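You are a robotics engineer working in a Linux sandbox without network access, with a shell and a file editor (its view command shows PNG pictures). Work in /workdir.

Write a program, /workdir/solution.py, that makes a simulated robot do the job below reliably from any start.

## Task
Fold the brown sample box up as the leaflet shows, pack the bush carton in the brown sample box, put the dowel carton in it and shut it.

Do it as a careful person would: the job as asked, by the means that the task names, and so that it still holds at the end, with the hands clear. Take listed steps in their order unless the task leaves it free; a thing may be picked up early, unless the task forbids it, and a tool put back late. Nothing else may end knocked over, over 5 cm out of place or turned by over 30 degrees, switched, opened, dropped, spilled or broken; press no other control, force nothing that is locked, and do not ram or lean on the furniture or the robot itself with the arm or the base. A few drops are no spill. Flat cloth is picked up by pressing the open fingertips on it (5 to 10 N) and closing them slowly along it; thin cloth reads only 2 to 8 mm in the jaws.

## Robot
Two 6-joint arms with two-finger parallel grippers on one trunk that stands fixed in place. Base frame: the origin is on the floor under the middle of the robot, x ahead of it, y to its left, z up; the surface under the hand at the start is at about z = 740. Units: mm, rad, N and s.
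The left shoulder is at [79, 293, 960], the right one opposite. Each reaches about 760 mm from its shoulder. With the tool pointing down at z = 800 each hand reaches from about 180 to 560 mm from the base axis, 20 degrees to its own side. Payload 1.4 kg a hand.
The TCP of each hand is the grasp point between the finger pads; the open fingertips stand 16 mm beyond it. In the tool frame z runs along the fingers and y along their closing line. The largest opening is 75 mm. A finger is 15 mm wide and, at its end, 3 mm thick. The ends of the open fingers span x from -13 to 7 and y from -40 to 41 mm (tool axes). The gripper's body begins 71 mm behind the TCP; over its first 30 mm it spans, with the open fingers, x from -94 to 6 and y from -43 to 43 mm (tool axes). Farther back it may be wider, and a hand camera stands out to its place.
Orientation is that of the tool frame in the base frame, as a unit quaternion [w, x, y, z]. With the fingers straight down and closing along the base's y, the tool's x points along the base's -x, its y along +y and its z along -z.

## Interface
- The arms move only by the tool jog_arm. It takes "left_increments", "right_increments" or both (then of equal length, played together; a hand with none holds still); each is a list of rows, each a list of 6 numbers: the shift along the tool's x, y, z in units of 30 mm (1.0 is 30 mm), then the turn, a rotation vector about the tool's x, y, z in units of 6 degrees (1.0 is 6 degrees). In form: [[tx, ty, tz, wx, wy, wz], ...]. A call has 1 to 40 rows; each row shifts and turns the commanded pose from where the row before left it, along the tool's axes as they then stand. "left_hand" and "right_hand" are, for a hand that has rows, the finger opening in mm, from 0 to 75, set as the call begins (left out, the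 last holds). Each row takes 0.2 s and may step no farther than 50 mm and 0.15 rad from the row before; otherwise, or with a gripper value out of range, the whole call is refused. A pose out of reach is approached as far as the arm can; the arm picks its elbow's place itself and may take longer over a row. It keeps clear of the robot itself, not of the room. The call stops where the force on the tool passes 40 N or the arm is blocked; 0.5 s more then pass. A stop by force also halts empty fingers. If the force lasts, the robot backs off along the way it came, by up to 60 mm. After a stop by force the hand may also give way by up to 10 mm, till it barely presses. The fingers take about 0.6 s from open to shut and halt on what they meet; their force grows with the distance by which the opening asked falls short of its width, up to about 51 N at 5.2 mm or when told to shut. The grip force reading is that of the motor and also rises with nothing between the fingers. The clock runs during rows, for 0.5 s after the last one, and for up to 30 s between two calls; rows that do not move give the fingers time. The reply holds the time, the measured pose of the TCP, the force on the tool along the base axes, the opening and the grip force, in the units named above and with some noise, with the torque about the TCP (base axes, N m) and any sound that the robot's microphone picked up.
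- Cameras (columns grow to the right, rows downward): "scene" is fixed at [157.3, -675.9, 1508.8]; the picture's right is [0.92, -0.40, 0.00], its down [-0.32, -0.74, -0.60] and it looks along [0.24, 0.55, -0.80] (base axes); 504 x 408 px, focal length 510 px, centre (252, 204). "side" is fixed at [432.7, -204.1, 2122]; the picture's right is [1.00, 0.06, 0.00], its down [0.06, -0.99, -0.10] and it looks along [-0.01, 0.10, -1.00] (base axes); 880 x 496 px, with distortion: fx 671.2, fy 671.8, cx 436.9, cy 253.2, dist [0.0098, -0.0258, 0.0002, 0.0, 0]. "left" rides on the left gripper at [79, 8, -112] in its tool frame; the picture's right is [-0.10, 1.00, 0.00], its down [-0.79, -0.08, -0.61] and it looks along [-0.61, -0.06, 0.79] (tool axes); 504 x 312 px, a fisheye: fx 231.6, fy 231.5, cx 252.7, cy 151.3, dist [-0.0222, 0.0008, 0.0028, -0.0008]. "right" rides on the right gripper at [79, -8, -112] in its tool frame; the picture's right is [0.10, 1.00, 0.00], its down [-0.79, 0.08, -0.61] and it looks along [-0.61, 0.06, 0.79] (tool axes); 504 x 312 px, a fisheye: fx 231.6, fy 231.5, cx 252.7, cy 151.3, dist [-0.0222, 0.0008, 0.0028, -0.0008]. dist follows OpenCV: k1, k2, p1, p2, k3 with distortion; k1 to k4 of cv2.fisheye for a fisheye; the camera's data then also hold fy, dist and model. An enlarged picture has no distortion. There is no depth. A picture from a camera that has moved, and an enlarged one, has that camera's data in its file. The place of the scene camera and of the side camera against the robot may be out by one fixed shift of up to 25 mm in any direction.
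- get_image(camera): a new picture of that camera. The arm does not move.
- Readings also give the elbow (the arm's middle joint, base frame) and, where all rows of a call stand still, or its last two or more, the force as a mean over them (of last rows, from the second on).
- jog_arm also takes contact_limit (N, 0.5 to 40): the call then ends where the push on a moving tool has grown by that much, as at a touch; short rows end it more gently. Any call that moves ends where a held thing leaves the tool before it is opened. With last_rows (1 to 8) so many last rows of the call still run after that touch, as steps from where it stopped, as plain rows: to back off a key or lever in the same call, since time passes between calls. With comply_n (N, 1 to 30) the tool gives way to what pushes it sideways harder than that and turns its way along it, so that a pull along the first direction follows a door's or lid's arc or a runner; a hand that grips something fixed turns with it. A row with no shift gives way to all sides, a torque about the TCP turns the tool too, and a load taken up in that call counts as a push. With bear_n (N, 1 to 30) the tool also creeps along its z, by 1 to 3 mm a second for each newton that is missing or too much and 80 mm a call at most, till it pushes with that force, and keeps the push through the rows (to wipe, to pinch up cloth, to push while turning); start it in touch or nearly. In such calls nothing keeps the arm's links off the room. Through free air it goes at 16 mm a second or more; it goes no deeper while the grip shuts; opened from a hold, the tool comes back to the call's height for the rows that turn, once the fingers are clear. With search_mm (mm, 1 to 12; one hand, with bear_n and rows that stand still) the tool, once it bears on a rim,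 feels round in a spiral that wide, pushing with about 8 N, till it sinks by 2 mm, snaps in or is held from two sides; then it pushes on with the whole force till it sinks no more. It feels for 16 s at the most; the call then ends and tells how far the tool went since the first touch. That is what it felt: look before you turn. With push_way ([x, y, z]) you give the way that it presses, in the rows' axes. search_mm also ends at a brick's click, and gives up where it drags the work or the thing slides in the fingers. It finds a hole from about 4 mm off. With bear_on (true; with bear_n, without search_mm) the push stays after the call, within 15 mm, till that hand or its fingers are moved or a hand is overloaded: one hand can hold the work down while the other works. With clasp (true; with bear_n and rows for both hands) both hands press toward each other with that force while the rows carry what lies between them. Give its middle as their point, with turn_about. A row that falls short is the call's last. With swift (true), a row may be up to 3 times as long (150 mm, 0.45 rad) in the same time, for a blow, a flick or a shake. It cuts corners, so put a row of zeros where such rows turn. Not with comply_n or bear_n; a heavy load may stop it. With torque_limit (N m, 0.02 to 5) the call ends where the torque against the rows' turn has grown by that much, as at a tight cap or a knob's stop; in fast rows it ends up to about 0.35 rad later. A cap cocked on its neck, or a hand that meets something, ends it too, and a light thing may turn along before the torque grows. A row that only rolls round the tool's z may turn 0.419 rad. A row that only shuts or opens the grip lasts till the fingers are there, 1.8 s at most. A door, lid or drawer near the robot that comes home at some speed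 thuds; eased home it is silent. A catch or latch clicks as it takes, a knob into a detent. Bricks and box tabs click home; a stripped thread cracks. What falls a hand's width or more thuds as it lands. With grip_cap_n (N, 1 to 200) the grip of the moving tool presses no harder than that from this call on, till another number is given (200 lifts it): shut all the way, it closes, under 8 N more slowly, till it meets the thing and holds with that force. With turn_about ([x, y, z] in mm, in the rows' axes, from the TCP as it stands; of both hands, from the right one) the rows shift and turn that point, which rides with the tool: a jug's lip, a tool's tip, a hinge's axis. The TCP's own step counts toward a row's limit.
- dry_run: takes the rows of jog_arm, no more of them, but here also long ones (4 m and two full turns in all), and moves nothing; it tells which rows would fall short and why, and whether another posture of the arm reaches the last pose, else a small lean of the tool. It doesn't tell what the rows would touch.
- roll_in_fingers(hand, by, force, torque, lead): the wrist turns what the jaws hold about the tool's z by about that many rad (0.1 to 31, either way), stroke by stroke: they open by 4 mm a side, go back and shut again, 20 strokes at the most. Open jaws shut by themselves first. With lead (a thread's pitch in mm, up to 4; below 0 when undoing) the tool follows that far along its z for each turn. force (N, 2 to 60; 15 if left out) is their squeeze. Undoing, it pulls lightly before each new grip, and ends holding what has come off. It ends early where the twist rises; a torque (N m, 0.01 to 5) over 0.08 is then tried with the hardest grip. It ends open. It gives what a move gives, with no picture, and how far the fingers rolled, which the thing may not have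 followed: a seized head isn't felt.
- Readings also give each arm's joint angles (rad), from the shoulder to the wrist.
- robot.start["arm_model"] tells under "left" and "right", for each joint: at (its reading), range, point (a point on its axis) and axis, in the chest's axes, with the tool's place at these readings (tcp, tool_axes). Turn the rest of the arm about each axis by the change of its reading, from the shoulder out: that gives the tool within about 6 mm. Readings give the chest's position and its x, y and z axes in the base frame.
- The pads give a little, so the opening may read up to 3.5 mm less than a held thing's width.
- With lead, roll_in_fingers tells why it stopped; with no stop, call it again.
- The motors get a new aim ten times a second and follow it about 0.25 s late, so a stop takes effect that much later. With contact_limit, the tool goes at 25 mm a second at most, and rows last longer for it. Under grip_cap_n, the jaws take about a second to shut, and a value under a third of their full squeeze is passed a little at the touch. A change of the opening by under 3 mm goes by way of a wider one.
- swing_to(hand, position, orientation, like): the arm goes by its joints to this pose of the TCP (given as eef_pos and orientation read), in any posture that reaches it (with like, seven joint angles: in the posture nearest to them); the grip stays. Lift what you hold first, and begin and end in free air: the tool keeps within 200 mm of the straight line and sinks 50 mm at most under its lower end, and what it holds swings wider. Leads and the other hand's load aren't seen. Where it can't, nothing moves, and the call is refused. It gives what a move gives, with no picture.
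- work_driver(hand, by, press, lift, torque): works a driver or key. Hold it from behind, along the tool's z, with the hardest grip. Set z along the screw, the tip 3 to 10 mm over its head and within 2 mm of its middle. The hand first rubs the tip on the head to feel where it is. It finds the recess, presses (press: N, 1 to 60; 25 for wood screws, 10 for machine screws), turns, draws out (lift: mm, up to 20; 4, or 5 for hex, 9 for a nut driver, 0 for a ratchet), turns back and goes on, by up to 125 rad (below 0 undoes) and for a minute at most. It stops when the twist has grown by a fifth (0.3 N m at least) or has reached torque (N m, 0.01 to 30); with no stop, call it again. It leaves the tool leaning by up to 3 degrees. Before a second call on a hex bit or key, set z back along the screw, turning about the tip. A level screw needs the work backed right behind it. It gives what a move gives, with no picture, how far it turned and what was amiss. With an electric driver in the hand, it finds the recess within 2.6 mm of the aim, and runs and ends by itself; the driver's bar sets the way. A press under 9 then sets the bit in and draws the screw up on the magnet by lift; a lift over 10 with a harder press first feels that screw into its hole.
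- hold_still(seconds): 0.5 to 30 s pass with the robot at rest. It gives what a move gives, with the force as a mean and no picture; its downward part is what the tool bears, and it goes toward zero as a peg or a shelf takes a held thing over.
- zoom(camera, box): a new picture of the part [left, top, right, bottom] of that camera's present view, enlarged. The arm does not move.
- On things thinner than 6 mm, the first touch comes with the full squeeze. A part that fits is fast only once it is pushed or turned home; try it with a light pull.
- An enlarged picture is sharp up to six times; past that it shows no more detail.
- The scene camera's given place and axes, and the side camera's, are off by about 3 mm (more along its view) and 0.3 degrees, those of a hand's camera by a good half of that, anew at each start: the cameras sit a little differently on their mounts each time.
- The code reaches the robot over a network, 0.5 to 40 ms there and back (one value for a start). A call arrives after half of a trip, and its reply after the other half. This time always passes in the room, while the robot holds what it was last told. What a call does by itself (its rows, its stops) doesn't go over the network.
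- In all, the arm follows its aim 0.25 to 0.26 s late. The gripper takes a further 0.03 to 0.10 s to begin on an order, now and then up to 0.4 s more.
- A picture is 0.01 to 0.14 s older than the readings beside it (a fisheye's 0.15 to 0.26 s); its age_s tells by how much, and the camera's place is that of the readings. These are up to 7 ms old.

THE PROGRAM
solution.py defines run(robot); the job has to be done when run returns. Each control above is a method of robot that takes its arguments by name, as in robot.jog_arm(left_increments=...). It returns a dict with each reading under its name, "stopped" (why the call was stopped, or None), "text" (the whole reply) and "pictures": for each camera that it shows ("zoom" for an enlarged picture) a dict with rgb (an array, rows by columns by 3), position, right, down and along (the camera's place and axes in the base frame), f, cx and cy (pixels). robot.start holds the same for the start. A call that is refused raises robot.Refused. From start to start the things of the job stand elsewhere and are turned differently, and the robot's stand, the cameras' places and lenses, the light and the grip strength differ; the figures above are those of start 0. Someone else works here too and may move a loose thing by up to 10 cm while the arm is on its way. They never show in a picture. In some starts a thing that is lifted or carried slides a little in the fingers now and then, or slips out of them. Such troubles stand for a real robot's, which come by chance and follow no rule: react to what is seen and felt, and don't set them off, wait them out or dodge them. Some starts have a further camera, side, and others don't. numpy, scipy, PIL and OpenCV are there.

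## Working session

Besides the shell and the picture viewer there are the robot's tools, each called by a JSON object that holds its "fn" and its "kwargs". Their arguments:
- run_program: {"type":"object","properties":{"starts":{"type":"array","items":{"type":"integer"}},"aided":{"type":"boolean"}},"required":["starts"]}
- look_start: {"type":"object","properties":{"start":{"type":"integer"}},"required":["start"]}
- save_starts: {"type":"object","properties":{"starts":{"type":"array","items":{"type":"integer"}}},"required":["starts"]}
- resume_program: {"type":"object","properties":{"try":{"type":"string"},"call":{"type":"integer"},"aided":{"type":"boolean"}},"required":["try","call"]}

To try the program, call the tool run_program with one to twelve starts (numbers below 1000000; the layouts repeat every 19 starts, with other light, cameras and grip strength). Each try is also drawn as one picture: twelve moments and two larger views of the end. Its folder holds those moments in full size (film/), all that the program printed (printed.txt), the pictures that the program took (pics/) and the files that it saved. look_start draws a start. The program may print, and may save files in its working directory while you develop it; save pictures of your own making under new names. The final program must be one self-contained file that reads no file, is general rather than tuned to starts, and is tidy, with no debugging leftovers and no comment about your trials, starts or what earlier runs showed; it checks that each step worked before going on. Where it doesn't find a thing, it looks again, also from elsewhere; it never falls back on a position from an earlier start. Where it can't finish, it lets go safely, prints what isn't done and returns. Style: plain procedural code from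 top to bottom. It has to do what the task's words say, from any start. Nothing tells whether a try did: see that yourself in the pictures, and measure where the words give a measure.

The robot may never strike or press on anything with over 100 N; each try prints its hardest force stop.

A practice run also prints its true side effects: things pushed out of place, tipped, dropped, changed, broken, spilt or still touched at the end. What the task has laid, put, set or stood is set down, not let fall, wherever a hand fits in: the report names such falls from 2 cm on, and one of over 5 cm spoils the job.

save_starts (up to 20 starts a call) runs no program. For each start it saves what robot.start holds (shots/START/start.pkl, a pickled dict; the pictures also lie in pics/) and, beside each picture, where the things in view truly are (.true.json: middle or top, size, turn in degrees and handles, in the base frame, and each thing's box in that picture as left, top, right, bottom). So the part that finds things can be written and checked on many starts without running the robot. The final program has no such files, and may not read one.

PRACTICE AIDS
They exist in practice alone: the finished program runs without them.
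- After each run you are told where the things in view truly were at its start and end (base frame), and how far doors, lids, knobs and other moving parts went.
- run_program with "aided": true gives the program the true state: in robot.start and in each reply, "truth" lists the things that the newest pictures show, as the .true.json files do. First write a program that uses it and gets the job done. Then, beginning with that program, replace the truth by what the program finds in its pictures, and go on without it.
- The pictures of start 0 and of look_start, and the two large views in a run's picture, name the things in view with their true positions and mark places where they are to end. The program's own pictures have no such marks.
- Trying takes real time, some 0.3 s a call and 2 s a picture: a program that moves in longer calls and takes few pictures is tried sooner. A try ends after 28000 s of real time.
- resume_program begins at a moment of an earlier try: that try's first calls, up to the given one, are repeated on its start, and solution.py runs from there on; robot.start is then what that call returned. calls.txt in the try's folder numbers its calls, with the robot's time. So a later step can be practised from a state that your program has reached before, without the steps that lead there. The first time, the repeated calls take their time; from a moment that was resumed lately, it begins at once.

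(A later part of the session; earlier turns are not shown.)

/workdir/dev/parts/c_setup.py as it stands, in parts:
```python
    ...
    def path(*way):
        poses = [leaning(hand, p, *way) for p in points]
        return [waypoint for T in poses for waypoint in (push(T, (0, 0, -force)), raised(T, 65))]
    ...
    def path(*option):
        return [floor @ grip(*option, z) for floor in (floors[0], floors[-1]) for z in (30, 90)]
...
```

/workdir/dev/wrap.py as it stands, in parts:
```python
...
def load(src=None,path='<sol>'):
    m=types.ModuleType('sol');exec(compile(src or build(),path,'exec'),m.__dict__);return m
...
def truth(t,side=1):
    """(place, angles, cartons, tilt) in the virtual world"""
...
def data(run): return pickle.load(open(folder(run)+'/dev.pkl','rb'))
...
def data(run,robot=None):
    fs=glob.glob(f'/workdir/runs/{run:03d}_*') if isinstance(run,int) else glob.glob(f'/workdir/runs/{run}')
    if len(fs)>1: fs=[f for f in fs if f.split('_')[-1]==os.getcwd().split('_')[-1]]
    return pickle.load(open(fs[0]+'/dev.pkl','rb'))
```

```bash
cd /workdir; cat dev/parts/e_shut.py dev/parts/z_run.py
```

```text
# ---------------------------------------------------------------- the back wall and the lid

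def poke(y, z, roll, offset, force=(0, 0)):
    """Over the box's middle line, the hand rolled toward the front. The point that lies offset mm toward the front
    from between the fingertips is at (y, z), and exerts the force along y and z."""
    box, tip = on_table(*S.place), (0, offset, 16)
    return push(box @ at(facing(0, 0, roll), (0, y, z), tip), box[:3, :3] @ (0, *force), tip)


def left_tip(offset):
    """(y, z) of that point of the left hand."""
    return apply(inv(on_table(*S.place)) @ where('left'), (0, offset, 16))[1:]


def behind_lid(back, lid, lean=45, out=115):
    """Closed fingertips on the lid's outside, so far out from its crease, with the hinges at these angles."""
    return poke(*apply(panel_frames({'back': back, 'lid': lid})['lid'], (0, 131.7 + out, 0))[1:], -lean, 3)


def on_flap(back, lid, flap):
    """(y, z) of the spot on the flap's outside on which a fingertip pushes."""
    return apply(panel_frames({'back': back, 'lid': lid, 'flap': flap})['flap'], (0, 274.8 + 27, 0))[1:]


def see_box(*unsure):
    """Look at the folded box from over its front, with the left hand."""
    rest('right')
    find_box('left', poke(-110, 125, 15, 0)[0], *unsure)


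def way_under_lid():
    """Closed fingers go in under the lid and carry it up. They move inward as soon as the hand clears the lid,
    so that it is the back wall's crease that gives way and not the lid's."""
    return [poke(y, z, -lean, 3) for y, z, lean in (
        (342, 100, 42), (342, 18, 48), (296, 15, 55), (286, 48, 60), (264, 83, 66), (232, 109, 68), (192, 115, 68),
        (160, 119, 65), (123, 127, 55), (88, 135, 40), (54, 133, 35))]


def lift_lid():
    """Tilt the box by a side till the other hand gets well under the lid. Then press the box down by that side,
    and lift the lid on till the back wall's crease has given way."""
    box, way = on_table(*S.place), way_under_lid()
    floors = [box @ hinge((1, 0, 0), (0, -76.5, 0), tilt) for tilt in (0, 9, 18, 27)]
    _, grip = pinch_side(('left',), SIDES, (25,), floors, 30)
    if grip is None:
        return
    move({'left': [floor @ grip for floor in floors[1:]]}, step=5, turn=2.5)
    travel({'right': way[0][0]}, {'right': 0})
    move({'right': way[4:6]}, step=20)
    move({'left': [push(floors[k] @ grip, (0, 0, -press)) for k, press in ((2, 3), (1, 10), (0, 14))]}, step=5, turn=2)
    move({'right': way[6:8]}, step=15)
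    wait(5)
    S.angles['back'] = springs_back_to(42)
    move({'right': way[6::-1]}, step=20)
    move({'left': box @ grip})
    release_side('left', box, grip)


def push_back_up():
    """Hold the floor down, slip the other hand under the lid, and push the back wall upright."""
    way = way_under_lid()
    travel({'right': way[0][0]}, {'right': 0})
    hold_down('left', poke(0, 2, 25, 0)[0], 14)
    move({'right': way[1:]}, step=15)
    wait(12)
    move({'right': way[-2::-1]}, step=20)
    lift_off('left')
    S.angles['back'] = springs_back_to(80)


def raise_back():
    for wanted in range(39, 31, -1):
        if not attempt(see_box, 'back'):
            continue
        if S.angles['back'] > wanted:
            return True
        if near_station(LID_STATION, 22, 5):
            attempt(push_back_up if S.angles['back'] > 10 else lift_lid)
        else:
            bring_to(LID_STATION)
    return False


def crease_lid():
    """The wings and the flap are creased against the table, with the box tipped onto its raised back wall."""
    return (raise_panel('far wing', FRONT_STATION, 86.5, 60, 85) and bring_to(NEAR_WING_STATION, tipped=True)
            and raise_panel('near wing', NEAR_WING_STATION, 86.5, 46, 85) and bring_to(LID_STATION, 20, 5, True)
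            and raise_panel('flap', LID_STATION, 38))


def stand_box_up():
    return bring_to(LID_STATION, 20, 5) and raise_back()


# ---------------------------------------------------------------- packing and shutting

def slot_in_box(x, y=-2):
    return place_of(on_table(*S.place) @ pose(spin(z=90), (x, y, 0)))


def reach_in_box(name):
    """How far the carton reaches toward the box's walls; 1 where it would begin to hinder the wings or the flap."""
    corners = (np.indices((2, 2, 1)).reshape(3, -1).T - (0.5, 0.5, 0)) * CARTONS[name]
    corners = apply(inv(on_table(*S.place)) @ on_table(*S.cartons[name]), corners)
    return abs((corners[:, :2] - (0, 6)) / (81, 65)).max()


def put_in(name, x):
    """Take a carton up, look at the box once more, and set the carton down in it, x from its middle."""
    rest('right')
    if not holding('left'):
        options = [(way_to_carry('left', (S.cartons[name], slot_in_box(x) + (0, 0, turn)), (0, -8, 8, -14, 14)), turn)
                   for turn in (0, 180)]
        (way, spare), turn = max(options, key=lambda option: (min(option[0][1], 3), -abs(option[0][0][1])))
        if spare < 0:
            if near_station(LID_STATION, 10, 4):
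                move_carton(name)
            else:
                bring_to(LID_STATION, 10, 4)
            return False
        S.carry = way, np.array([0, 0, turn])
        if not pick('left', name, way, 3 if reach_in_box(name) < 1.3 else 0):
            return False
    way, turn = S.carry
    move({'left': raised(S.goal['left'][0], TABLE + 100 - S.goal['left'][0][2, 3])})
    find_box('left', over_carton(slot_in_box(x, -45) + turn, way, 100))
    travel({'left': over_carton(slot_in_box(x) + turn, way, 80)})
    if not holding('left'):
        seek_carton(name)
        return False
    set_down('left', name, slot_in_box(x) + turn, way, 3)
    see_carton('left', name, S.goal['left'][0])
    return reach_in_box(name) < 1


def pack(name, x):
    for _ in range(8):
        if attempt(put_in, name, x):
            return True
    return False


def pack_bush():
    return pack('bush', -35)


def pack_dowel():
    return pack('dowel', 35)


def swing_lid():
    """The left hand keeps the box from sliding while the right pushes the lid more than half shut, and holds it."""
    back, lid = S.angles['back'], S.angles['lid']
    travel({'right': poke(300, 130, -45, 3)[0], 'left': poke(-110, 70, 50, 0)[0]}, {hand: 0 for hand in HANDS})
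    move({'left': [poke(-92, 50, 50, 0), poke(-80, 49, 50, 0)]}, step=10)
    move({'right': [behind_lid(a, lid) for a in np.linspace(back - 15, 85, 6)] + [behind_lid(90, max(12, lid), 35)]
          + [behind_lid(90, a, 40 - a / 4, 100) for a in (25, 40) if a > lid] + [behind_lid(90, 55, 26, 100)]}, step=15)
    move({'left': [poke(-150, 60, 50, 0), poke(-140, 170, 25, 22.5)], 'right': behind_lid(90, 55, 45, 85)})
    S.angles.update(back=90, lid=54)


def stand_behind():
    """Anchor the right fingertips on the table behind the back wall. The box will come to rest against them."""
    travel({'right': poke(70, 150, -45, 3)[0]}, {'right': 0})
    travel({'right': poke(99, 90, -18, 0)[0]})
    move({'right': poke(86, 14, -18, 0)}, step=15, still=1)
    trim('right')
    move({'right': [poke(82, 6, -18, 0), poke(82, 1, -18, 0, (0, -14))]}, step=5)
    box = on_table(*S.place)
    S.place = place_of(box @ pose(p=(0, apply(inv(box) @ where('right'), TIP)[1] - 82, 0)))


def fold_flap_in(start):
    """Push the flap toward the lid's crease till it points behind the front wall, and lower it there.
    It is folded no farther than it must be, since only its spring will keep the lid shut."""
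    for lid, flap in ((62, start + 10), (63, 74), (64, 86), (67, 97), (72, 104), (76, 106), (80, 102)):
        p = on_flap(85, lid, flap)
        y, z = ((81.3, 56.5) - p) / np.linalg.norm((81.3, 56.5) - p)
        force = 0.075 * max(0, flap - start)
        move({'left': poke(*p, 25, 22.5, (force * y + z, force * z - y))}, step=8)
        if np.linalg.norm(left_tip(22.5) - p) > 22:
            raise RuntimeError('the lid does not go down')
        trim('left', 0.8)


def tuck_lid():
    """One left fingertip folds the flap in behind the front wall; the other then presses the lid down."""
    if S.angles['back'] < 75 or S.angles['lid'] < 45:
        swing_lid()
    travel({'left': poke(-140, 170, 25, 22.5)[0]}, {'left': 45}, still=1)
    if not look('left', 'lid', 'flap') or S.angles['lid'] < 44:
        raise RuntimeError('the lid has not swung over')
    back, lid, flap = S.angles['back'], S.angles['lid'], np.clip(S.angles['flap'], 30, 62)
    move({'left': poke(*on_flap(back, lid, flap) + (-3, 15), 25, 22.5)})
    move({'left': poke(*on_flap(back, lid + 3, flap + 7), 25, 22.5, (0, -1.5))}, step=8)
    stand_behind()
    fold_flap_in(flap)
    S.bias['left'] = np.zeros(6)
    move({'left': poke(-19, 79, 11, -22.5, (1, -3))}, step=5, turn=3.5)
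    move({'left': poke(-20, 77, 8, -37.5, (0, -3))}, {'left': 75}, step=6)
    move({'left': [poke(-23, 68, 3, -37.5, (0, -4)), poke(-26, 57, 0, -37.5, (0, -8))]}, step=6, turn=3.5)
    if left_tip(-37.5)[1] > 68:
        raise RuntimeError('the flap does not go in')
    wait(10)
    S.bias['right'] = np.zeros(6)
    move({'right': [poke(83, 6, -18, 0), poke(110, 70, -22, 0)]})
    move({'left': [poke(-26, 58, 0, -37.5, (0, -2)), poke(-26, 66, 0, -37.5)]}, step=3)
    move({'left': poke(-30, 130, 4, -37.5)}, step=15)
    S.angles.update(back=90, lid=91, flap=88)


def press_lid():
    hold_down('left', poke(-45, 57, 0, 0)[0], 6)
    wait(8)
    lift_off('left')
    S.angles.update(back=90, lid=91)


def shut_box():
    for _ in range(9):
        if not attempt(see_box, 'lid', 'back', 'flap', 'lid'):
            continue
        ajar = 180 - S.angles['back'] - S.angles['lid']
        if S.angles['back'] > 80 and ajar < 6:
            return True
        if S.angles['back'] > 80 and ajar < 14:
            attempt(press_lid)
        elif near_station(LID_STATION, 55, 12):
            attempt(tuck_lid)
        else:
            bring_to(LID_STATION)
    return False
# ---------------------------------------------------------------- the job

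STEPS = ((find_blank, 'find the flat box'),
         (park_cartons, 'move the cartons out of the way'),
         (lay_out_blank, 'lay the flat box out'),
         (fold_sides, 'raise the sides'),
         (fold_ears, 'fold the ears in'),
         (fold_front, 'roll the front wall over and lock it'),
         (raise_back, 'raise the back wall'),
         (crease_lid, 'fold the wings and the flap'),
         (stand_box_up, 'stand the box on its floor'),
         (pack_bush, 'pack the bush carton'),
         (pack_dowel, 'pack the dowel carton'),
         (shut_box, 'shut the lid'))


def begin(robot):
    S.robot, S.reply, S.start = robot, robot.start, {key: robot.start[key] for key in ('arm_model', 'chest position')}
    S.grey, S.angles, S.held = {}, {**dict.fromkeys(PANELS, 0), 'tipped': False}, dict.fromkeys(HANDS)
    load_arms(1)


def put_back(hand):
    """Set a carton that is still in the fingers down where it was taken from."""
    name, way, floor = S.held[hand], *S.taken
    travel({hand: over_carton(S.cartons[name], way, 85)})
    set_down(hand, name, S.cartons[name], way, floor)


def run(robot):
    begin(robot)
    for number, (step, _) in enumerate(STEPS):
        if not attempt(step):
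            print('Not done:', '; '.join(words for _, words in STEPS[number:]))
            break
    else:
        print('The box is folded, packed and shut.')
    for hand in HANDS:
        if holding(hand):
            attempt(put_back, hand)
        attempt(rest, hand)
```

```bash
cd /workdir; cat dev/full.py; cat dev/ang.py; for s in 112 113 115 116 118; do echo == $s; cat runs/094_start$s/printed.txt | cut -c1-200; done; ls runs/094_start112/pics | wc -l; for s in 99 100; do echo; grep -n "\[" runs/093_start$s/printed.txt | cut -c1-200 | head; done
```

```text
import sys; sys.path.insert(0,'/workdir/dev')
import wrap
def run(robot):
    wrap.job(robot,['find_blank','park_cartons','lay_out_blank','fold_sides','fold_ears','fold_front','raise_back','crease_lid','stand_box_up','pack_bush','pack_dowel','shut_box'],fails=12)
import sys,numpy as np
sys.path.insert(0,'/workdir/dev')
import wrap
d=wrap.data(sys.argv[1]);a0,a1=int(sys.argv[2]),int(sys.argv[3]);names=sys.argv[4].split(',') if len(sys.argv)>4 else ['back','lid','flap']
side=d['hist'][max(d['hist'])]['side']
for e in d['log']:
    if a0<=e['n']<=a1 and e['name']!='get_image':
        p,a,c,t=wrap.truth(e['r'].get('truth'),side);r=e['r']
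        print(e['n'],'/'.join(e['stack'][-4:-1]).replace('attempt/','')[-30:],'' if p is None else p.round().astype(int),'tilt',t,' '.join(f'{n} {a[n]:.0f}' for n in names if n in a),'w',r['left_width'],r['right_width'],r['stopped'] or '')
== 112
bend: stopped in row 11 (right hand): the force on the tool passed its limit at 40 N (the readings are from after the stop); the commanded pose is now the measured one
glance: the right hand cannot reach its goal
could not draw back: a row fell short
could not draw back: a row fell short
lift: stopped in row 4 (right hand): the arm was blocked (hand on something outside); the commanded pose is now the measured one
lift: stopped in row 4 (right hand): the arm was blocked (hand on something outside); the commanded pose is now the measured one
The box is folded, packed and shut.
== 113
lift: stopped in row 4 (right hand): the arm was blocked (hand on something outside); the commanded pose is now the measured one
lift: stopped in row 2 (right hand): the force on the tool passed its limit at 40 N (the readings are from after the stop); the commanded pose is now the measured one
The box is folded, packed and shut.
== 115
lift: stopped in row 1 (right hand): the force on the tool passed its limit at 40 N (the readings are from after the stop); the commanded pose is now the measured one
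lift: stopped in row 1 (right hand): the force on the tool passed its limit at 40 N (the readings are from after the stop); the commanded pose is now the measured one
The box is folded, packed and shut.
== 116
lift: stopped in row 1 (right hand): the force on the tool passed its limit at 40 N (the readings are from after the stop); the commanded pose is now the measured one
lift: stopped in row 1 (right hand): the force on the tool passed its limit at 40 N (the readings are from after the stop); the commanded pose is now the measured one
The box is folded, packed and shut.
== 118
lift: stopped in row 2 (right hand): the force on the tool passed its limit at 40 N (the readings are from after the stop); the commanded pose is now the measured one
The box is folded, packed and shut.
206

1:== find_blank True call 12 t9 [ 424 -219  183]
2:== park_cartons True call 56 t69 [ 424 -220  182]
3:== lay_out_blank True call 86 t112 [334 -50 181]
4:== fold_sides True call 230 t375 [393 -23 175]
5:== fold_ears True call 337 t589 [377 -22 175]
6:  [366] ['roll_front', 'lock_front'] heard: click, click
7:== fold_front True call 373 t681 [379 -20 175]
8:== raise_back True call 403 t764 [378 -18 175]
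9:  [618] ['raise_panel', 'attempt'] stopped in row 1 (right hand): the force on the tool passed its limit at 40 N (the readings are from after the stop); the commanded pose is now the measured one
11:== crease_lid True call 694 t1244 [379 -16 176]

1:== find_blank True call 12 t8 [ 363 -188  159]
2:== park_cartons True call 41 t55 [ 363 -189  159]
3:  [47] ['drag', 'slide'] stopped in row 4 (right hand): the force on the tool passed its limit at 40 N (the readings are from after the stop); the commanded pose is now the measured one
5:== lay_out_blank True call 88 t136 [342 -46 178]
6:== fold_sides True call 231 t365 [404 -26 175]
7:== fold_ears True call 350 t596 [371 -35 176]
8:  [382] ['roll_front', 'lock_front'] heard: click, click
9:== fold_front True call 389 t691 [372 -35 176]
10:== raise_back True call 432 t797 [378 -10 177]
11:  [480] ['attempt', 'lift'] stopped in row 2 (right hand): the force on the tool passed its limit at 40 N (the readings are from after the stop); the commanded pose is now the measured one
```

```bash
cd /workdir; cat > /tmp/liftf.py <<'E'
import sys,glob,pickle,numpy as np
np.set_printoptions(suppress=True,linewidth=200,precision=1)
for f in sorted(glob.glob('/workdir/runs/093_*/dev.pkl')):
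    d=pickle.load(open(f,'rb'));out=[];cur=None
    for e in d['log']:
        if 'lift' in e['stack'] and e['name']=='jog_arm':
            h='right' if 'right_increments' in e['args'] else 'left'
            F=np.linalg.norm(e['r'][h+'_force'])
            if cur is None: cur=[e['n'],h,0,'',[s for s in e['stack'] if s in('fold_sides','fold_ears','crease_lid')][0]];out.append(cur)
            cur[2]=max(cur[2],F)
            if e['r']['stopped']: cur[3]+='!'
        elif 'lift' not in e['stack']: cur=None
    print(f.split('/')[-2],' '.join(f'{c[4][5]}{c[0]}:{c[2]:.0f}{c[3]}' for c in out))
E
python3 /tmp/liftf.py
```

```text
093_start100 s92:20 s109:26! s170:20 s187:19 e275:22 e288:22 e304:23 e450:20 e466:35!! e486:22! e544:21 e560:25! e579:25! e641:22 e657:23! e670:20 e686:23! e704:26! e722:21
093_start101 s88:21 s104:22 s143:22 s159:23 e247:22 e262:21 e278:22 e409:20 e426:21 e467:22 e481:20 e497:22 e555:23 e572:22 e588:21!
093_start102 s84:21 s99:21 s115:25! s159:21 s175:22 e261:24 e277:22 e410:22 e427:22 e468:22 e485:21 e566:21 e583:22 e600:22
093_start103 s65:22! s79:22 s96:21 s113:22 s155:24 s174:27! s194:21!! e287:20 e302:22 e318:21 e449:22 e466:26! e508:24 e524:21 e605:24 e621:24 e638:22
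093_start104 s77:21 s91:21 s108:21 s149:20 s165:21 e256:22 e269:24 e284:22 e300:23 e432:21 e446:21 e463:22 e518:20 e535:19 e621:21 e638:23 e654:22!
093_start105 s53:21 s70:21 s112:20 s129:21 e238:21 e255:22 e384:19 e400:20 e478:19 e495:25! e588:19 e601:20 e617:20! e631:20 e648:21!! e668:19
093_start106 s75:22 s89:22 s106:22 s147:22 s165:22 e253:20 e269:21 e285:21 e415:21 e427:22 e444:21 e485:22 e499:23 e516:23 e573:25 e590:22 e607:21
093_start95 s56:19 s73:22 s115:20 s129:19 s145:20 e232:21 e248:23 e262:24 e396:20 e413:21 e469:21 e485:21 e543:23 e561:20 e577:19
093_start96 s85:21 s100:22!! s120:23 s161:21 s178:20 e264:22 e280:22 e296:23 e430:22 e444:20 e460:20 e500:23 e517:21 e598:23 e615:22 e632:20
093_start97 s84:22 s101:23 s119:23 s159:24 s176:22 e265:22 e281:21 e413:22 e427:22 e444:24 e485:25 e499:23 e516:24 e574:25 e590:24 e606:23
093_start98 s73:22 s85:22 s102:22! s144:22 s160:24 e246:21 e261:21 e277:22 e407:20 e423:20 e464:23 e480:20 e562:21 e575:22 e592:22 e608:23!!
093_start99 s90:22 s107:24! s127:22 s169:21 s185:24 e275:22 e291:22 e421:21 e434:20!! e452:23! e526:21 e541:24 e557:21 e614:18! e624:22 e640:24! e659:23! e678:20
```

```bash
cd /workdir; cat > /tmp/calls.py <<'E'
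import sys,glob,pickle,numpy as np
sys.path.insert(0,'/workdir/dev');import wrap
np.set_printoptions(suppress=True,linewidth=200,precision=0)
d=wrap.data(sys.argv[1]);a,b=int(sys.argv[2]),int(sys.argv[3]);h=sys.argv[4] if len(sys.argv)>4 else 'right'
names=sys.argv[5].split(',') if len(sys.argv)>5 else []
side=d['hist'][max(d['hist'])]['side']
for e in d['log']:
    if a<=e['n']<=b and e['name']!='get_image':
        r=e['r'];p,an,c,t=wrap.truth(r.get('truth'),side)
        print(e['n'],'/'.join(s for s in e['stack'][-5:-1] if s not in('attempt','play','move'))[-24:],{k[-9:]:(round(v) if isinstance(v,float) else v) for k,v in e['args'].items()},np.array(r[h+'_eef_pos']),'F',np.array(r[h+'_force']),'w',r[h+'_width'],'g',r[h+'_gripper_force'],' '.join(f'{n} {an[n]:.0f}' for n in names if n in an),(r['stopped'] or '')[:60])
E
python3 /tmp/calls.py 093_start99 612 620 right flap; echo; python3 /tmp/calls.py 093_start100 464 484 right "far wing"
```

```text
612 glance/travel {'ncrements': 11, 'ight_hand': 75, 'rip_cap_n': 200} [ 326. -320.  846.] F [ 2. -0. -0.] w 74.9 g 0.0 flap 1 
614 lift/travel {'ncrements': 1, 'ight_hand': 56, 'rip_cap_n': 200} [ 329. -306.  834.] F [-2. -1.  2.] w 55.8 g 0.0 flap 1 
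615 raise_panel/lift {'ncrements': 6} [ 326. -308.  765.] F [-2.  1.  1.] w 55.8 g 0.1 flap 1 
616 raise_panel/lift {'ncrements': 4} [ 328. -309.  757.] F [-1.  1.  5.] w 55.7 g 0.0 flap 1 
617 raise_panel/lift {'ncrements': 7} [ 328. -310.  756.] F [-0.  3. 18.] w 55.4 g 0.0 flap 1 
618 ase_lid/raise_panel/lift {'ncrements': 1, 'ight_hand': 48} [ 325. -308.  758.] F [-0.  0.  0.] w 47.4 g 0.1 flap 1 stopped in row 1 (right hand): the force on the tool passed 
619 raise_panel/retreat {'ncrements': 2} [ 327. -308.  757.] F [0. 0. 0.] w 49.4 g 0.1 flap 1 
620 _lid/raise_panel/retreat {'ncrements': 1, 'ight_hand': 60, 'rip_cap_n': 200} [ 327. -309.  757.] F [0. 0. 0.] w 60.5 g 0.1 flap 1 

464 glance/travel {'ncrements': 3, 'ight_hand': 75, 'rip_cap_n': 200} [ 481. -257.  850.] F [-2. -0. -0.] w 75.0 g 0.0 far wing 21 
466 lift/travel {'ncrements': 2, 'ight_hand': 54, 'rip_cap_n': 200} [ 457. -258.  832.] F [ 3.  0. -1.] w 54.1 g 0.0 far wing 21 
467 raise_panel/lift {'ncrements': 6} [ 455. -258.  767.] F [-1.  0.  1.] w 54.1 g 0.0 far wing 21 
468 raise_panel/lift {'ncrements': 4} [ 456. -259.  758.] F [-5.  0.  6.] w 53.8 g 0.0 far wing 21 
469 raise_panel/lift {'ncrements': 7} [ 455. -260.  756.] F [-3.  1. 17.] w 53.6 g 0.1 far wing 21 
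470 ase_lid/raise_panel/lift {'ncrements': 1, 'ight_hand': 46} [ 457. -260.  756.] F [-2. -0. 16.] w 46.2 g 2.8 far wing 21 
471 ase_lid/raise_panel/lift {'ncrements': 1, 'ight_hand': 42} [ 457. -260.  756.] F [-1.  0. 15.] w 43.0 g 4.7 far wing 21 
472 raise_panel/lift {'ncrements': 2, 'ight_hand': 42} [ 456. -260.  757.] F [ 4.  0. 18.] w 43.0 g 4.7 far wing 24 
473 raise_panel/lift {'ncrements': 2, 'ight_hand': 39} [ 450. -260.  759.] F [ 9.  1. 18.] w 39.6 g 15.2 far wing 31 
474 raise_panel/lift {'ncrements': 3, 'ight_hand': 39} [ 455. -255.  775.] F [-4. -1.  3.] w 36.1 g 1.8 far wing 39 stopped in row 3 (right hand): the held thing left the tool;
475 raise_panel/lift {'ncrements': 3, 'ight_hand': 39} [ 434. -260.  761.] F [ 8.  0. 24.] w 39.3 g 0.1 far wing 21 
476 raise_panel/lift {'ncrements': 4, 'ight_hand': 36} [ 426. -259.  764.] F [ 3. -1. 27.] w 39.1 g 14.5 far wing 32 
477 raise_panel/lift {'ncrements': 3, 'ight_hand': 36} [ 422. -258.  768.] F [-2. -1. 28.] w 39.1 g 15.1 far wing 40 
478 raise_panel/lift {'ncrements': 3, 'ight_hand': 36} [ 419. -258.  773.] F [-13.  -4.  32.] w 39.1 g 14.6 far wing 50 
479 ase_lid/raise_panel/lift {'seconds': 3} [ 419. -258.  773.] F [-9. -3. 29.] w 39.1 g 15.2 far wing 50 
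480 raise_panel/lift {'ncrements': 5, 'ight_hand': 70} [ 430. -257.  786.] F [-0. -1.  2.] w 49.5 g 0.1 far wing 24 stopped in row 2 (right hand): the force on the tool passed 
481 raise_panel/retreat {'ncrements': 2} [ 427. -258.  783.] F [-0. -1.  3.] w 49.2 g 0.0 far wing 24 
482 _lid/raise_panel/retreat {'ncrements': 1, 'ight_hand': 60, 'rip_cap_n': 200} [ 431. -258.  787.] F [-1. -1.  5.] w 60.3 g 0.2 far wing 24 
483 raise_panel/retreat {'ncrements': 6} [ 391. -286.  870.] F [-1.  2. -3.] w 60.3 g 0.0 far wing 24 
484 glance/travel {'ncrements': 11, 'ight_hand': 75, 'rip_cap_n': 200} [ 474. -261.  837.] F [-2.  1.  0.] w 75.0 g 0.0 far wing 24 
```

```bash
cd /workdir; cmp solution.py dev/keep/solution_094.py && cp dev/full.py solution.py
```

```text
(no output)
```

{"fn": "run_program", "kwargs": {"starts": [112,115,116], "aided": true}}

```text
start 112: the program ran to its end; ended at 149 s after 89 calls; force stops 0; side effects: none; picture: runs/095_start112/film.png
truly, at the start (base frame, mm): brown sample box middle [346.0, -152.0, 741.0], turned -156.0 degrees; bush carton middle [570.0, 213.0, 748.0], turned -19.0 degrees; brown sample box inside top [346.0, -153.0, 743.0], turned -156.0 degrees; dowel carton middle [610.0, 92.0, 748.0], turned -178.0 degrees; brown sample box back wall middle [388.0, -247.0, 741.0], turned to -0.0 degrees (shut 90.0, open 0.0); brown sample box right back ear middle [279.0, -294.0, 741.0], turned to 0.0 degrees (shut 90.0, open 0.0); brown sample box right side middle [237.0, -200.0, 741.0], turned to -0.0 degrees (shut 90.0, open 0.0); brown sample box lid middle [428.0, -337.0, 741.0], turned to 0.0 degrees (shut 90.0, open 0.0); brown sample box left back ear middle [496.0, -197.0, 741.0], turned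 to 0.0 degrees (shut 90.0, open 0.0); brown sample box left side middle [455.0, -103.0, 741.0], turned to -0.0 degrees (shut 90.0, open 0.0); brown sample box front wall middle [303.0, -56.0, 741.0], turned to -0.0 degrees (shut 90.0, open 0.0); brown sample box right lid wing middle [331.0, -384.0, 741.0], turned to 0.0 degrees (shut 90.0, open 0.0); brown sample box right front ear middle [195.0, -106.0, 741.0], turned to -0.0 degrees (shut 90.0, open 0.0); brown sample box wall top middle [291.0, -28.0, 741.0], turned to -0.0 degrees (shut 90.0, open 0.0); brown sample box left lid wing middle [528.0, -297.0, 741.0], turned to 0.0 degrees (shut 90.0, open 0.0); brown sample box left front ear middle [413.0, -9.0, 741.0], turned to -0.0 degrees (shut 90.0, open 0.0)
truly, at the end (base frame, mm): brown sample box middle [393.0, -26.0, 742.0], turned -166.0 degrees; bush carton middle [324.0, 252.0, 748.0], turned 1.0 degrees; brown sample box inside top [394.0, -28.0, 743.0], turned -166.0 degrees; dowel carton middle [431.0, 252.0, 748.0], turned -179.0 degrees; brown sample box right side middle [277.0, -54.0, 742.0], turned to 0.0 degrees (shut 90.0, open 0.0); brown sample box right back ear middle [302.0, -154.0, 742.0], turned to 0.0 degrees (shut 90.0, open 0.0); brown sample box right front ear middle [253.0, 46.0, 742.0], turned to 0.0 degrees (shut 90.0, open 0.0); brown sample box back wall middle [418.0, -127.0, 742.0], turned to 0.0 degrees (shut 90.0, open 0.0); brown sample box front wall middle [369.0, 75.0, 742.0], turned to -0.0 degrees (shut 90.0, open 0.0); brown sample box inner wall middle [354.0, 135.0, 742.0], turned to 0.3 degrees (shut 90.0, open 0.0); brown sample box wall top middle [361.0, 105.0, 742.0], turned to 0.3 degrees (shut 90.0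, open 0.0); brown sample box right lid wing middle [337.0, -252.0, 742.0], turned to 0.0 degrees (shut 90.0, open 0.0); brown sample box lid middle [441.0, -223.0, 741.0], turned to 0.0 degrees (shut 90.0, open 0.0); brown sample box left side middle [509.0, 2.0, 742.0], turned to 0.1 degrees (shut 90.0, open 0.0); brown sample box left back ear middle [533.0, -97.0, 742.0], turned to 0.1 degrees (shut 90.0, open 0.0); brown sample box left front ear middle [485.0, 102.0, 742.0], turned to 0.0 degrees (shut 90.0, open 0.0)
truly, parts that move: brown sample box back wall turns from 90 (shut) to 0 (open) degrees: -0 at the start, -0 to -0 on the way, 0 at the end; brown sample box right back ear turns from 90 (shut) to 0 (open) degrees: 0 at the start, 0 to 0 on the way, 0 at the end; brown sample box right side turns from 90 (shut) to 0 (open) degrees: -0 at the start, -0 to -0 on the way, 0 at the end; brown sample box lid turns from 90 (shut) to 0 (open) degrees: 0 at the start, 0 to 0 on the way, 0 at the end; brown sample box left back ear turns from 90 (shut) to 0 (open) degrees: 0 at the start, 0 to 0.1 on the way, 0.1 at the end; brown sample box left side turns from 90 (shut) to 0 (open) degrees: -0 at the start, -0 to 0.1 on the way, 0.1 at the end; brown sample box front wall turns from 90 (shut) to 0 (open) degrees: -0 at the start, -0.1 to -0 on the way, -0 at the end; brown sample box right lid wing turns from 90 (shut) to 0 (open) degrees: 0 at the start, 0 to 0 on the way, 0 at the end
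== find_blank True call 12 t9 [ 346 -152  204]
== park_cartons True call 41 t53 [ 346 -152  204]
== lay_out_blank False call 89 t148 [393 -26 194]
wall 93 near side:0 far side:0 near front ear:0 far front ear:0 near back ear:0 far back ear:0 front:-0 top:0 inner:0 back:0 lid:0 near wing:0

start 115: the program ran to its end; ended at 1357 s after 726 calls; force stops 0; side effects: none; picture: runs/095_start115/film.png
truly, at the start (base frame, mm): brown sample box middle [443.0, -338.0, 741.0], turned 164.0 degrees; bush carton middle [623.0, 146.0, 748.0], turned -106.0 degrees; brown sample box inside top [443.0, -340.0, 743.0], turned 164.0 degrees; dowel carton middle [435.0, 76.0, 748.0], turned -172.0 degrees; brown sample box right front ear middle [357.0, -206.0, 741.0], turned to -0.0 degrees (shut 90.0, open 0.0); brown sample box right side middle [329.0, -305.0, 741.0], turned to -0.0 degrees (shut 90.0, open 0.0); brown sample box front wall middle [472.0, -238.0, 741.0], turned to -0.0 degrees (shut 90.0, open 0.0); brown sample box right back ear middle [300.0, -403.0, 741.0], turned to 0.0 degrees (shut 90.0, open 0.0); brown sample box wall top middle [481.0, -208.0, 741.0], turned to -0.0 degrees (shut 90.0, open 0.0); brown sample box inner wall middle [489.0, -179.0, 741.0], turned to -0.0 degrees (shut 90.0, open 0.0); brown sample box back wall middle [414.0, -438.0, 741.0], turned to -0.0 degrees (shut 90.0, open 0.0); brown sample box right lid wing middle [282.0, -506.0, 741.0], turned to 0.0 degrees (shut 90.0, open 0.0); brown sample box left front ear middle [586.0, -272.0, 741.0], turned to -0.0 degrees (shut 90.0, open 0.0); brown sample box left side middle [558.0, -371.0, 741.0], turned to -0.0 degrees (shut 90.0, open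 0.0); brown sample box lid middle [387.0, -533.0, 741.0], turned to 0.0 degrees (shut 90.0, open 0.0); brown sample box left back ear middle [529.0, -470.0, 741.0], turned to 0.0 degrees (shut 90.0, open 0.0)
truly, at the end (base frame, mm): brown sample box middle [377.0, -10.0, 741.0], turned 177.0 degrees; bush carton middle [410.0, -10.0, 751.0], turned 87.0 degrees; brown sample box inside top [377.0, -12.0, 743.0], turned 177.0 degrees; dowel carton middle [341.0, -5.0, 751.0], turned 87.0 degrees; brown sample box wall top middle [381.0, 63.0, 797.0], turned to 80.0 degrees (shut 90.0, open 0.0); brown sample box front wall middle [381.0, 67.0, 769.0], turned to 89.6 degrees (shut 90.0, open 0.0); brown sample box inner wall middle [380.0, 60.0, 771.0], turned to 99.2 degrees (shut 90.0, open 0.0); brown sample box lid flap middle [380.0, 56.0, 767.0], turned to 87.5 degrees (shut 90.0, open 0.0); brown sample box right front ear middle [318.0, 67.0, 769.0], turned to 89.6 degrees (shut 90.0, open 0.0); brown sample box left front ear middle [443.0, 60.0, 769.0], turned to 89.6 degrees (shut 90.0, open 0.0); brown sample box lid middle [377.0, -15.0, 793.0], turned to 92.7 degrees (shut 90.0, open 0.0); brown sample box right lid wing middle [291.0, -8.0, 772.0], turned to 93.7 degrees (shut 90.0, open 0.0); brown sample box left lid wing middle [464.0, -17.0, 772.0], turned to 88.2 degrees (shut 90.0, open 0.0); brown sample box right side middle [285.0, -5.0, 769.0], turned to 89.5 degrees (shut 90.0, open 0.0); brown sample box left side middle [468.0, -15.0, 769.0], turned to 89.5 degrees (shut 90.0, open 0.0); brown sample box back wall middle [373.0, -86.0, 769.0], turned to 89.9 degrees (shut 90.0, open 0.0)
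truly, parts that move: brown sample box right front ear turns from 90 (shut) to 0 (open) degrees: -0 at the start, -10 to 138.6 on the way, 89.6 at the end; brown sample box right side turns from 90 (shut) to 0 (open) degrees: -0 at the start, -0 to 141 on the way, 89.5 at the end; brown sample box front wall turns from 90 (shut) to 0 (open) degrees: -0 at the start, -1 to 90.7 on the way, 89.6 at the end; brown sample box right back ear turns from 90 (shut) to 0 (open) degrees: 0 at the start, -10.2 to 151.9 on the way, 89.6 at the end; brown sample box wall top turns from 90 (shut) to 0 (open) degrees: -0 at the start, -0.7 to 81.2 on the way, 80 at the end; brown sample box inner wall turns from 90 (shut) to 0 (open) degrees: -0 at the start, -0 to 123 on the way, 99.2 at the end; brown sample box back wall turns from 90 (shut) to 0 (open) degrees: -0 at the start, -1.5 to 90.5 on the way, 89.9 at the end; brown sample box right lid wing turns from 90 (shut) to 0 (open) degrees: 0 at the start, 0 to 158.6 on the way, 93.7 at the end
== find_blank True call 12 t9 [ 443 -338  164]
== park_cartons True call 50 t64 [ 443 -338  164]
== lay_out_blank True call 90 t127 [341 -34 181]
== fold_sides True call 232 t390 [409 -22 174]
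== fold_ears True call 338 t604 [369 -26 177]
  [369] ['roll_front', 'lock_front'] heard: click, click
== fold_front True call 376 t699 [370 -26 177]
== raise_back True call 406 t782 [372 -20 177]
== crease_lid True call 641 t1190 [377 -10 177]
== stand_box_up True call 664 t1254 [377  -7 177]
== pack_bush True call 679 t1273 [377  -7 177]
== pack_dowel True call 694 t1296 [377  -7 177]
== shut_box True call 726 t1357 [377 -10 177]
wall 853 near side:90 far side:90 near front ear:90 far front ear:90 front:90 top:80 inner:99 back:90 lid:93 near wing:94 far wing:88 flap:88

start 116: the program ran to its end; ended at 1241 s after 692 calls; force stops 1, the hardest at 40 N; side effects: none; picture: runs/095_start116/film.png
truly, at the start (base frame, mm): brown sample box middle [294.0, -165.0, 741.0], turned -157.0 degrees; bush carton middle [613.0, 251.0, 748.0], turned -139.0 degrees; brown sample box inside top [294.0, -167.0, 743.0], turned -157.0 degrees; dowel carton middle [513.0, 175.0, 748.0], turned 87.0 degrees; brown sample box front wall middle [253.0, -69.0, 741.0], turned to -0.0 degrees (shut 90.0, open 0.0); brown sample box right side middle [184.0, -211.0, 741.0], turned to -0.0 degrees (shut 90.0, open 0.0); brown sample box back wall middle [334.0, -261.0, 741.0], turned to -0.0 degrees (shut 90.0, open 0.0); brown sample box wall top middle [241.0, -40.0, 741.0], turned to -0.0 degrees (shut 90.0, open 0.0); brown sample box left side middle [404.0, -119.0, 741.0], turned to -0.0 degrees (shut 90.0, open 0.0); brown sample box right front ear middle [144.0, -116.0, 741.0], turned to -0.0 degrees (shut 90.0, open 0.0); brown sample box inner wall middle [230.0, -12.0, 741.0], turned to -0.0 degrees (shut 90.0, open 0.0); brown sample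 box right back ear middle [223.0, -306.0, 741.0], turned to 0.0 degrees (shut 90.0, open 0.0); brown sample box left front ear middle [364.0, -25.0, 741.0], turned to -0.0 degrees (shut 90.0, open 0.0); brown sample box left back ear middle [443.0, -214.0, 741.0], turned to 0.0 degrees (shut 90.0, open 0.0); brown sample box lid middle [372.0, -353.0, 741.0], turned to 0.0 degrees (shut 90.0, open 0.0); brown sample box right lid wing middle [274.0, -397.0, 741.0], turned to 0.0 degrees (shut 90.0, open 0.0)
truly, at the end (base frame, mm): brown sample box middle [375.0, -5.0, 741.0], turned 177.0 degrees; bush carton middle [408.0, -8.0, 751.0], turned 87.0 degrees; brown sample box inside top [375.0, -7.0, 743.0], turned 177.0 degrees; dowel carton middle [341.0, -2.0, 751.0], turned -93.0 degrees; brown sample box wall top middle [380.0, 68.0, 797.0], turned to 78.1 degrees (shut 90.0, open 0.0); brown sample box front wall middle [380.0, 72.0, 769.0], turned to 89.6 degrees (shut 90.0, open 0.0); brown sample box inner wall middle [379.0, 65.0, 771.0], turned to 101.0 degrees (shut 90.0, open 0.0); brown sample box lid flap middle [379.0, 61.0, 767.0], turned to 87.3 degrees (shut 90.0, open 0.0); brown sample box right front ear middle [317.0, 72.0, 769.0], turned to 89.6 degrees (shut 90.0, open 0.0); brown sample box left front ear middle [442.0, 65.0, 769.0], turned to 89.6 degrees (shut 90.0, open 0.0); brown sample box lid middle [375.0, -10.0, 793.0], turned to 92.8 degrees (shut 90.0, open 0.0); brown sample box right lid wing middle [288.0, -3.0, 772.0], turned to 89.2 degrees (shut 90.0, open 0.0); brown sample box right side middle [284.0, 0.0, 769.0], turned to 89.5 degrees (shut 90.0, open 0.0); brown sample box left lid wing middle [463.0, -13.0, 772.0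], turned to 88.2 degrees (shut 90.0, open 0.0); brown sample box left side middle [467.0, -10.0, 769.0], turned to 89.6 degrees (shut 90.0, open 0.0); brown sample box back wall middle [371.0, -82.0, 769.0], turned to 89.8 degrees (shut 90.0, open 0.0)
truly, parts that move: brown sample box front wall turns from 90 (shut) to 0 (open) degrees: -0 at the start, -0.6 to 91.8 on the way, 89.6 at the end; brown sample box right side turns from 90 (shut) to 0 (open) degrees: -0 at the start, -0 to 139.7 on the way, 89.5 at the end; brown sample box back wall turns from 90 (shut) to 0 (open) degrees: -0 at the start, -1.3 to 90.5 on the way, 89.8 at the end; brown sample box wall top turns from 90 (shut) to 0 (open) degrees: -0 at the start, -0.6 to 79.4 on the way, 78.1 at the end; brown sample box left side turns from 90 (shut) to 0 (open) degrees: -0 at the start, -0 to 142.7 on the way, 89.6 at the end; brown sample box right front ear turns from 90 (shut) to 0 (open) degrees: -0 at the start, -7.1 to 137.4 on the way, 89.6 at the end; brown sample box inner wall turns from 90 (shut) to 0 (open) degrees: -0 at the start, -0.1 to 124.1 on the way, 101 at the end; brown sample box right back ear turns from 90 (shut) to 0 (open) degrees: 0 at the start, -7.3 to 150.3 on the way, 89.6 at the end
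== find_blank True call 12 t8 [ 294 -165  203]
== park_cartons True call 52 t65 [ 294 -165  202]
== lay_out_blank True call 91 t124 [339 -33 182]
== fold_sides True call 214 t331 [388 -20 175]
== fold_ears True call 319 t538 [369 -21 176]
  [349] ['roll_front', 'lock_front'] heard: click, click
== fold_front True call 356 t631 [369 -19 176]
== raise_back True call 386 t714 [372 -15 177]
  [466] ['raise_panel', 'attempt'] stopped in row 1 (right hand): the force on the tool passed its limit at 40 N (the readings are from after the stop); the commanded pose is now the measured one
lift: stopped in row 1 (right hand): the force on the tool passed its limit at 40 N (the readings are from after the stop); the commanded pose is now the measured one
== crease_lid True call 607 t1078 [373  -3 177]
== stand_box_up True call 630 t1140 [375  -3 177]
== pack_bush True call 645 t1159 [375  -3 177]
== pack_dowel True call 660 t1181 [375  -3 177]
== shut_box True call 692 t1240 [375  -5 177]
wall 802 near side:90 far side:90 near front ear:90 far front ear:90 front:90 top:78 inner:101 back:90 lid:93 near wing:89 far wing:88 flap:87
```

```bash
cd /workdir; cp dev/keep/solution_094.py solution.py
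```

```text
(no output)
```

```bash
cd /workdir; cat runs/095_start112/notes.txt | cut -c1-160; python3 - <<'E'
import sys;sys.path.insert(0,'/workdir/dev');import wrap,numpy as np
np.set_printoptions(suppress=True,linewidth=200,precision=0)
d=wrap.data('095_start112')
for e in d['log']:
    if e['n']>=41 and e['name']!='get_image':
        r=e['r'];p,an,c,t=wrap.truth(r.get('truth'),1)
        print(e['n'],'/'.join(s for s in e['stack'][-5:-1] if s not in('attempt','play','move'))[-18:],p,'L',np.array(r['left_eef_pos']),np.array(r['left_force']),'R',np.array(r['right_eef_pos']),np.array(r['right_force']),(r['stopped'] or '')[:40])
E
```

```text
15 t16 carton bush l True [571 214 161] [ 0.9  1.  -0.1]
25 t31 carton dowel l True [615  86   1] [ 4.7 -6.1 -0.9]
34 t44 carton dowel l True [463 149   1] [ 4.1 -0.3 -0.8]
44 t58 look r  [ 311 -160  202]  d[-34.9  -8.4  -2.3]   
53 t78 look r  [357 -40 192]  d[-36.2  -8.3  -2.4]   
62 t95 look r  [358 -45 192]  d[-35.  -12.9  -2.1]   
71 t113 look r  [360 -47 192]  d[-33.2 -17.   -1.9]   
80 t131 look r  [359 -41 192]  d[-33.6 -14.4  -2. ]   
89 t148 look r  [360 -42 192]  d[-33.3 -16.3  -2. ]   
41 ve_carton/set_down [ 346. -152.  204.] L [432. 252. 841.] [ 0.  1. -1.] R [ 305. -396. 1017.] [ 0.  1. -1.] 
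42 erlook/rest/travel [ 346. -152.  204.] L [278. 327. 930.] [ 4. -0.  0.] R [ 305. -396. 1017.] [-0.  1. -0.] 
43 glance/travel [ 346. -152.  204.] L [278. 327. 930.] [ 1. -0.  0.] R [317. -43. 970.] [-2. -3. -2.] 
45 drag/slide/travel [ 346. -152.  204.] L [269. -46. 813.] [-1.  4.  0.] R [ 396. -377.  849.] [ 1.  1. -1.] 
46 drag/slide [ 346. -152.  204.] L [271. -49. 761.] [-2.  2. 10.] R [ 365. -370.  780.] [0. 0. 1.] 
47 drag/slide [394. -33. 194.] L [353. 100. 759.] [-3. -4. 11.] R [ 294. -231.  783.] [ 1.  0. -0.] 
48 drag/slide [393. -32. 194.] L [351. 101. 759.] [ 2. -6.  8.] R [ 321. -231.  793.] [-1.  1. -3.] 
49 drag/slide [393. -32. 194.] L [351. 102. 759.] [ 1. -4.  9.] R [ 276. -245.  779.] [ 1.  1. -0.] 
50 drag/slide [393. -32. 194.] L [345. 108. 826.] [ 1. -0. -2.] R [ 333. -232.  865.] [-2. -0. -3.] 
51 erlook/rest/travel [393. -32. 194.] L [278. 328. 928.] [-1.  0. -1.] R [ 333. -232.  865.] [ 0.  0. -1.] 
52 glance/travel [393. -32. 194.] L [278. 328. 928.] [ 1.  1. -0.] R [318. -44. 970.] [-0. -2. -2.] 
54 drag/slide/travel [393. -32. 194.] L [330.  80. 811.] [-2.  1.  1.] R [ 408. -264.  846.] [ 1.  1. -0.] 
55 drag/slide [393. -32. 194.] L [329.  81. 759.] [-2.  2. 10.] R [ 376. -267.  779.] [ 1. -1.  0.] 
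56 drag/slide [393. -32. 194.] L [330.  84. 758.] [-1. -4. 12.] R [ 260. -269.  782.] [ 3. -0. -2.] 
57 drag/slide [393. -32. 194.] L [329.  84. 758.] [-1. -4. 11.] R [ 311. -254.  797.] [-0. -0. -2.] 
58 drag/slide [393. -32. 194.] L [330.  84. 758.] [-1. -2. 10.] R [ 262. -272.  784.] [-2. -1. -0.] 
59 drag/slide [393. -32. 194.] L [329.  88. 823.] [ 0. -1. -2.] R [ 321. -257.  869.] [ 4.  1. -1.] 
60 erlook/rest/travel [393. -32. 194.] L [276. 328. 927.] [2. 0. 1.] R [ 321. -257.  869.] [ 1.  0. -1.] 
61 glance/travel [393. -32. 194.] L [277. 328. 927.] [ 1. -0. -0.] R [303. -41. 972.] [-2. -2. -2.] 
63 drag/slide/travel [393. -32. 194.] L [329.  75. 812.] [ 2. -1. -2.] R [ 411. -267.  848.] [-3. -2.  0.] 
64 drag/slide [393. -32. 194.] L [329.  76. 759.] [-2.  1. 10.] R [ 377. -271.  777.] [-5.  0.  2.] 
65 drag/slide [393. -31. 194.] L [330.  80. 758.] [ 0. -5. 10.] R [ 260. -267.  782.] [ 2. -2.  1.] 
66 drag/slide [393. -31. 194.] L [330.  80. 758.] [-1. -7. 11.] R [ 310. -252.  797.] [0. 0. 2.] 
67 drag/slide [393. -31. 194.] L [330.  80. 758.] [ 1. -5. 10.] R [ 259. -271.  784.] [-2. -1.  1.] 
68 drag/slide [393. -30. 194.] L [328.  90. 822.] [-1. -0. -5.] R [ 318. -257.  867.] [-0.  0. -4.] 
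69 erlook/rest/travel [393. -30. 194.] L [278. 327. 928.] [ 3. -0.  1.] R [ 318. -256.  867.] [ 0.  0. -1.] 
70 glance/travel [393. -30. 194.] L [278. 327. 928.] [2. 1. 1.] R [302. -42. 972.] [-1. -1. -1.] 
72 drag/slide/travel [393. -30. 194.] L [332.  75. 812.] [-3.  2. -1.] R [ 411. -270.  845.] [ 1.  1. -1.] 
73 drag/slide [393. -30. 194.] L [331.  74. 759.] [-4.  1. 11.] R [ 378. -273.  777.] [-4.  0.  1.] 
74 drag/slide [393. -28. 194.] L [331.  80. 758.] [ 1. -6.  9.] R [ 260. -267.  782.] [3. 0. 0.] 
75 drag/slide [393. -27. 194.] L [330.  81. 758.] [-1. -4.  8.] R [ 308. -251.  796.] [-1. -1. -2.] 
76 drag/slide [393. -27. 194.] L [330.  81. 758.] [-1. -3.  9.] R [ 261. -270.  784.] [-0.  1. -0.] 
77 drag/slide [393. -27. 194.] L [327.  89. 822.] [ 1.  0. -1.] R [ 319. -254.  868.] [-1. -1. -1.] 
78 erlook/rest/travel [393. -27. 194.] L [274. 328. 927.] [ 2.  0. -1.] R [ 319. -254.  868.] [ 1. -1. -1.] 
79 glance/travel [393. -27. 194.] L [274. 328. 926.] [ 1. -0.  0.] R [301. -42. 972.] [-2. -2. -2.] 
81 drag/slide/travel [393. -27. 194.] L [330.  80. 811.] [-1.  1. -0.] R [ 411. -266.  847.] [ 4.  1. -1.] 
82 drag/slide [393. -27. 194.] L [330.  80. 759.] [-2.  2.  9.] R [ 377. -267.  778.] [-2. -1. -1.] 
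83 drag/slide [393. -26. 194.] L [330.  83. 759.] [ 1. -5. 10.] R [ 260. -268.  782.] [-2. -2.  2.] 
84 drag/slide [393. -26. 194.] L [330.  83. 758.] [-0. -4. 10.] R [ 308. -252.  796.] [ 0. -0. -1.] 
85 drag/slide [393. -26. 194.] L [330.  83. 758.] [-1. -3.  9.] R [ 259. -271.  784.] [-1. -1. -1.] 
86 drag/slide [393. -26. 194.] L [329.  88. 822.] [ 1. -0. -2.] R [ 318. -256.  868.] [ 0. -0. -2.] 
87 erlook/rest/travel [393. -26. 194.] L [275. 328. 927.] [ 0. -2. -0.] R [ 318. -256.  868.] [-1. -1. -1.] 
88 glance/travel [393. -26. 194.] L [276. 328. 927.] [ 0. -0. -1.] R [302. -40. 971.] [2. 1. 0.] 
```

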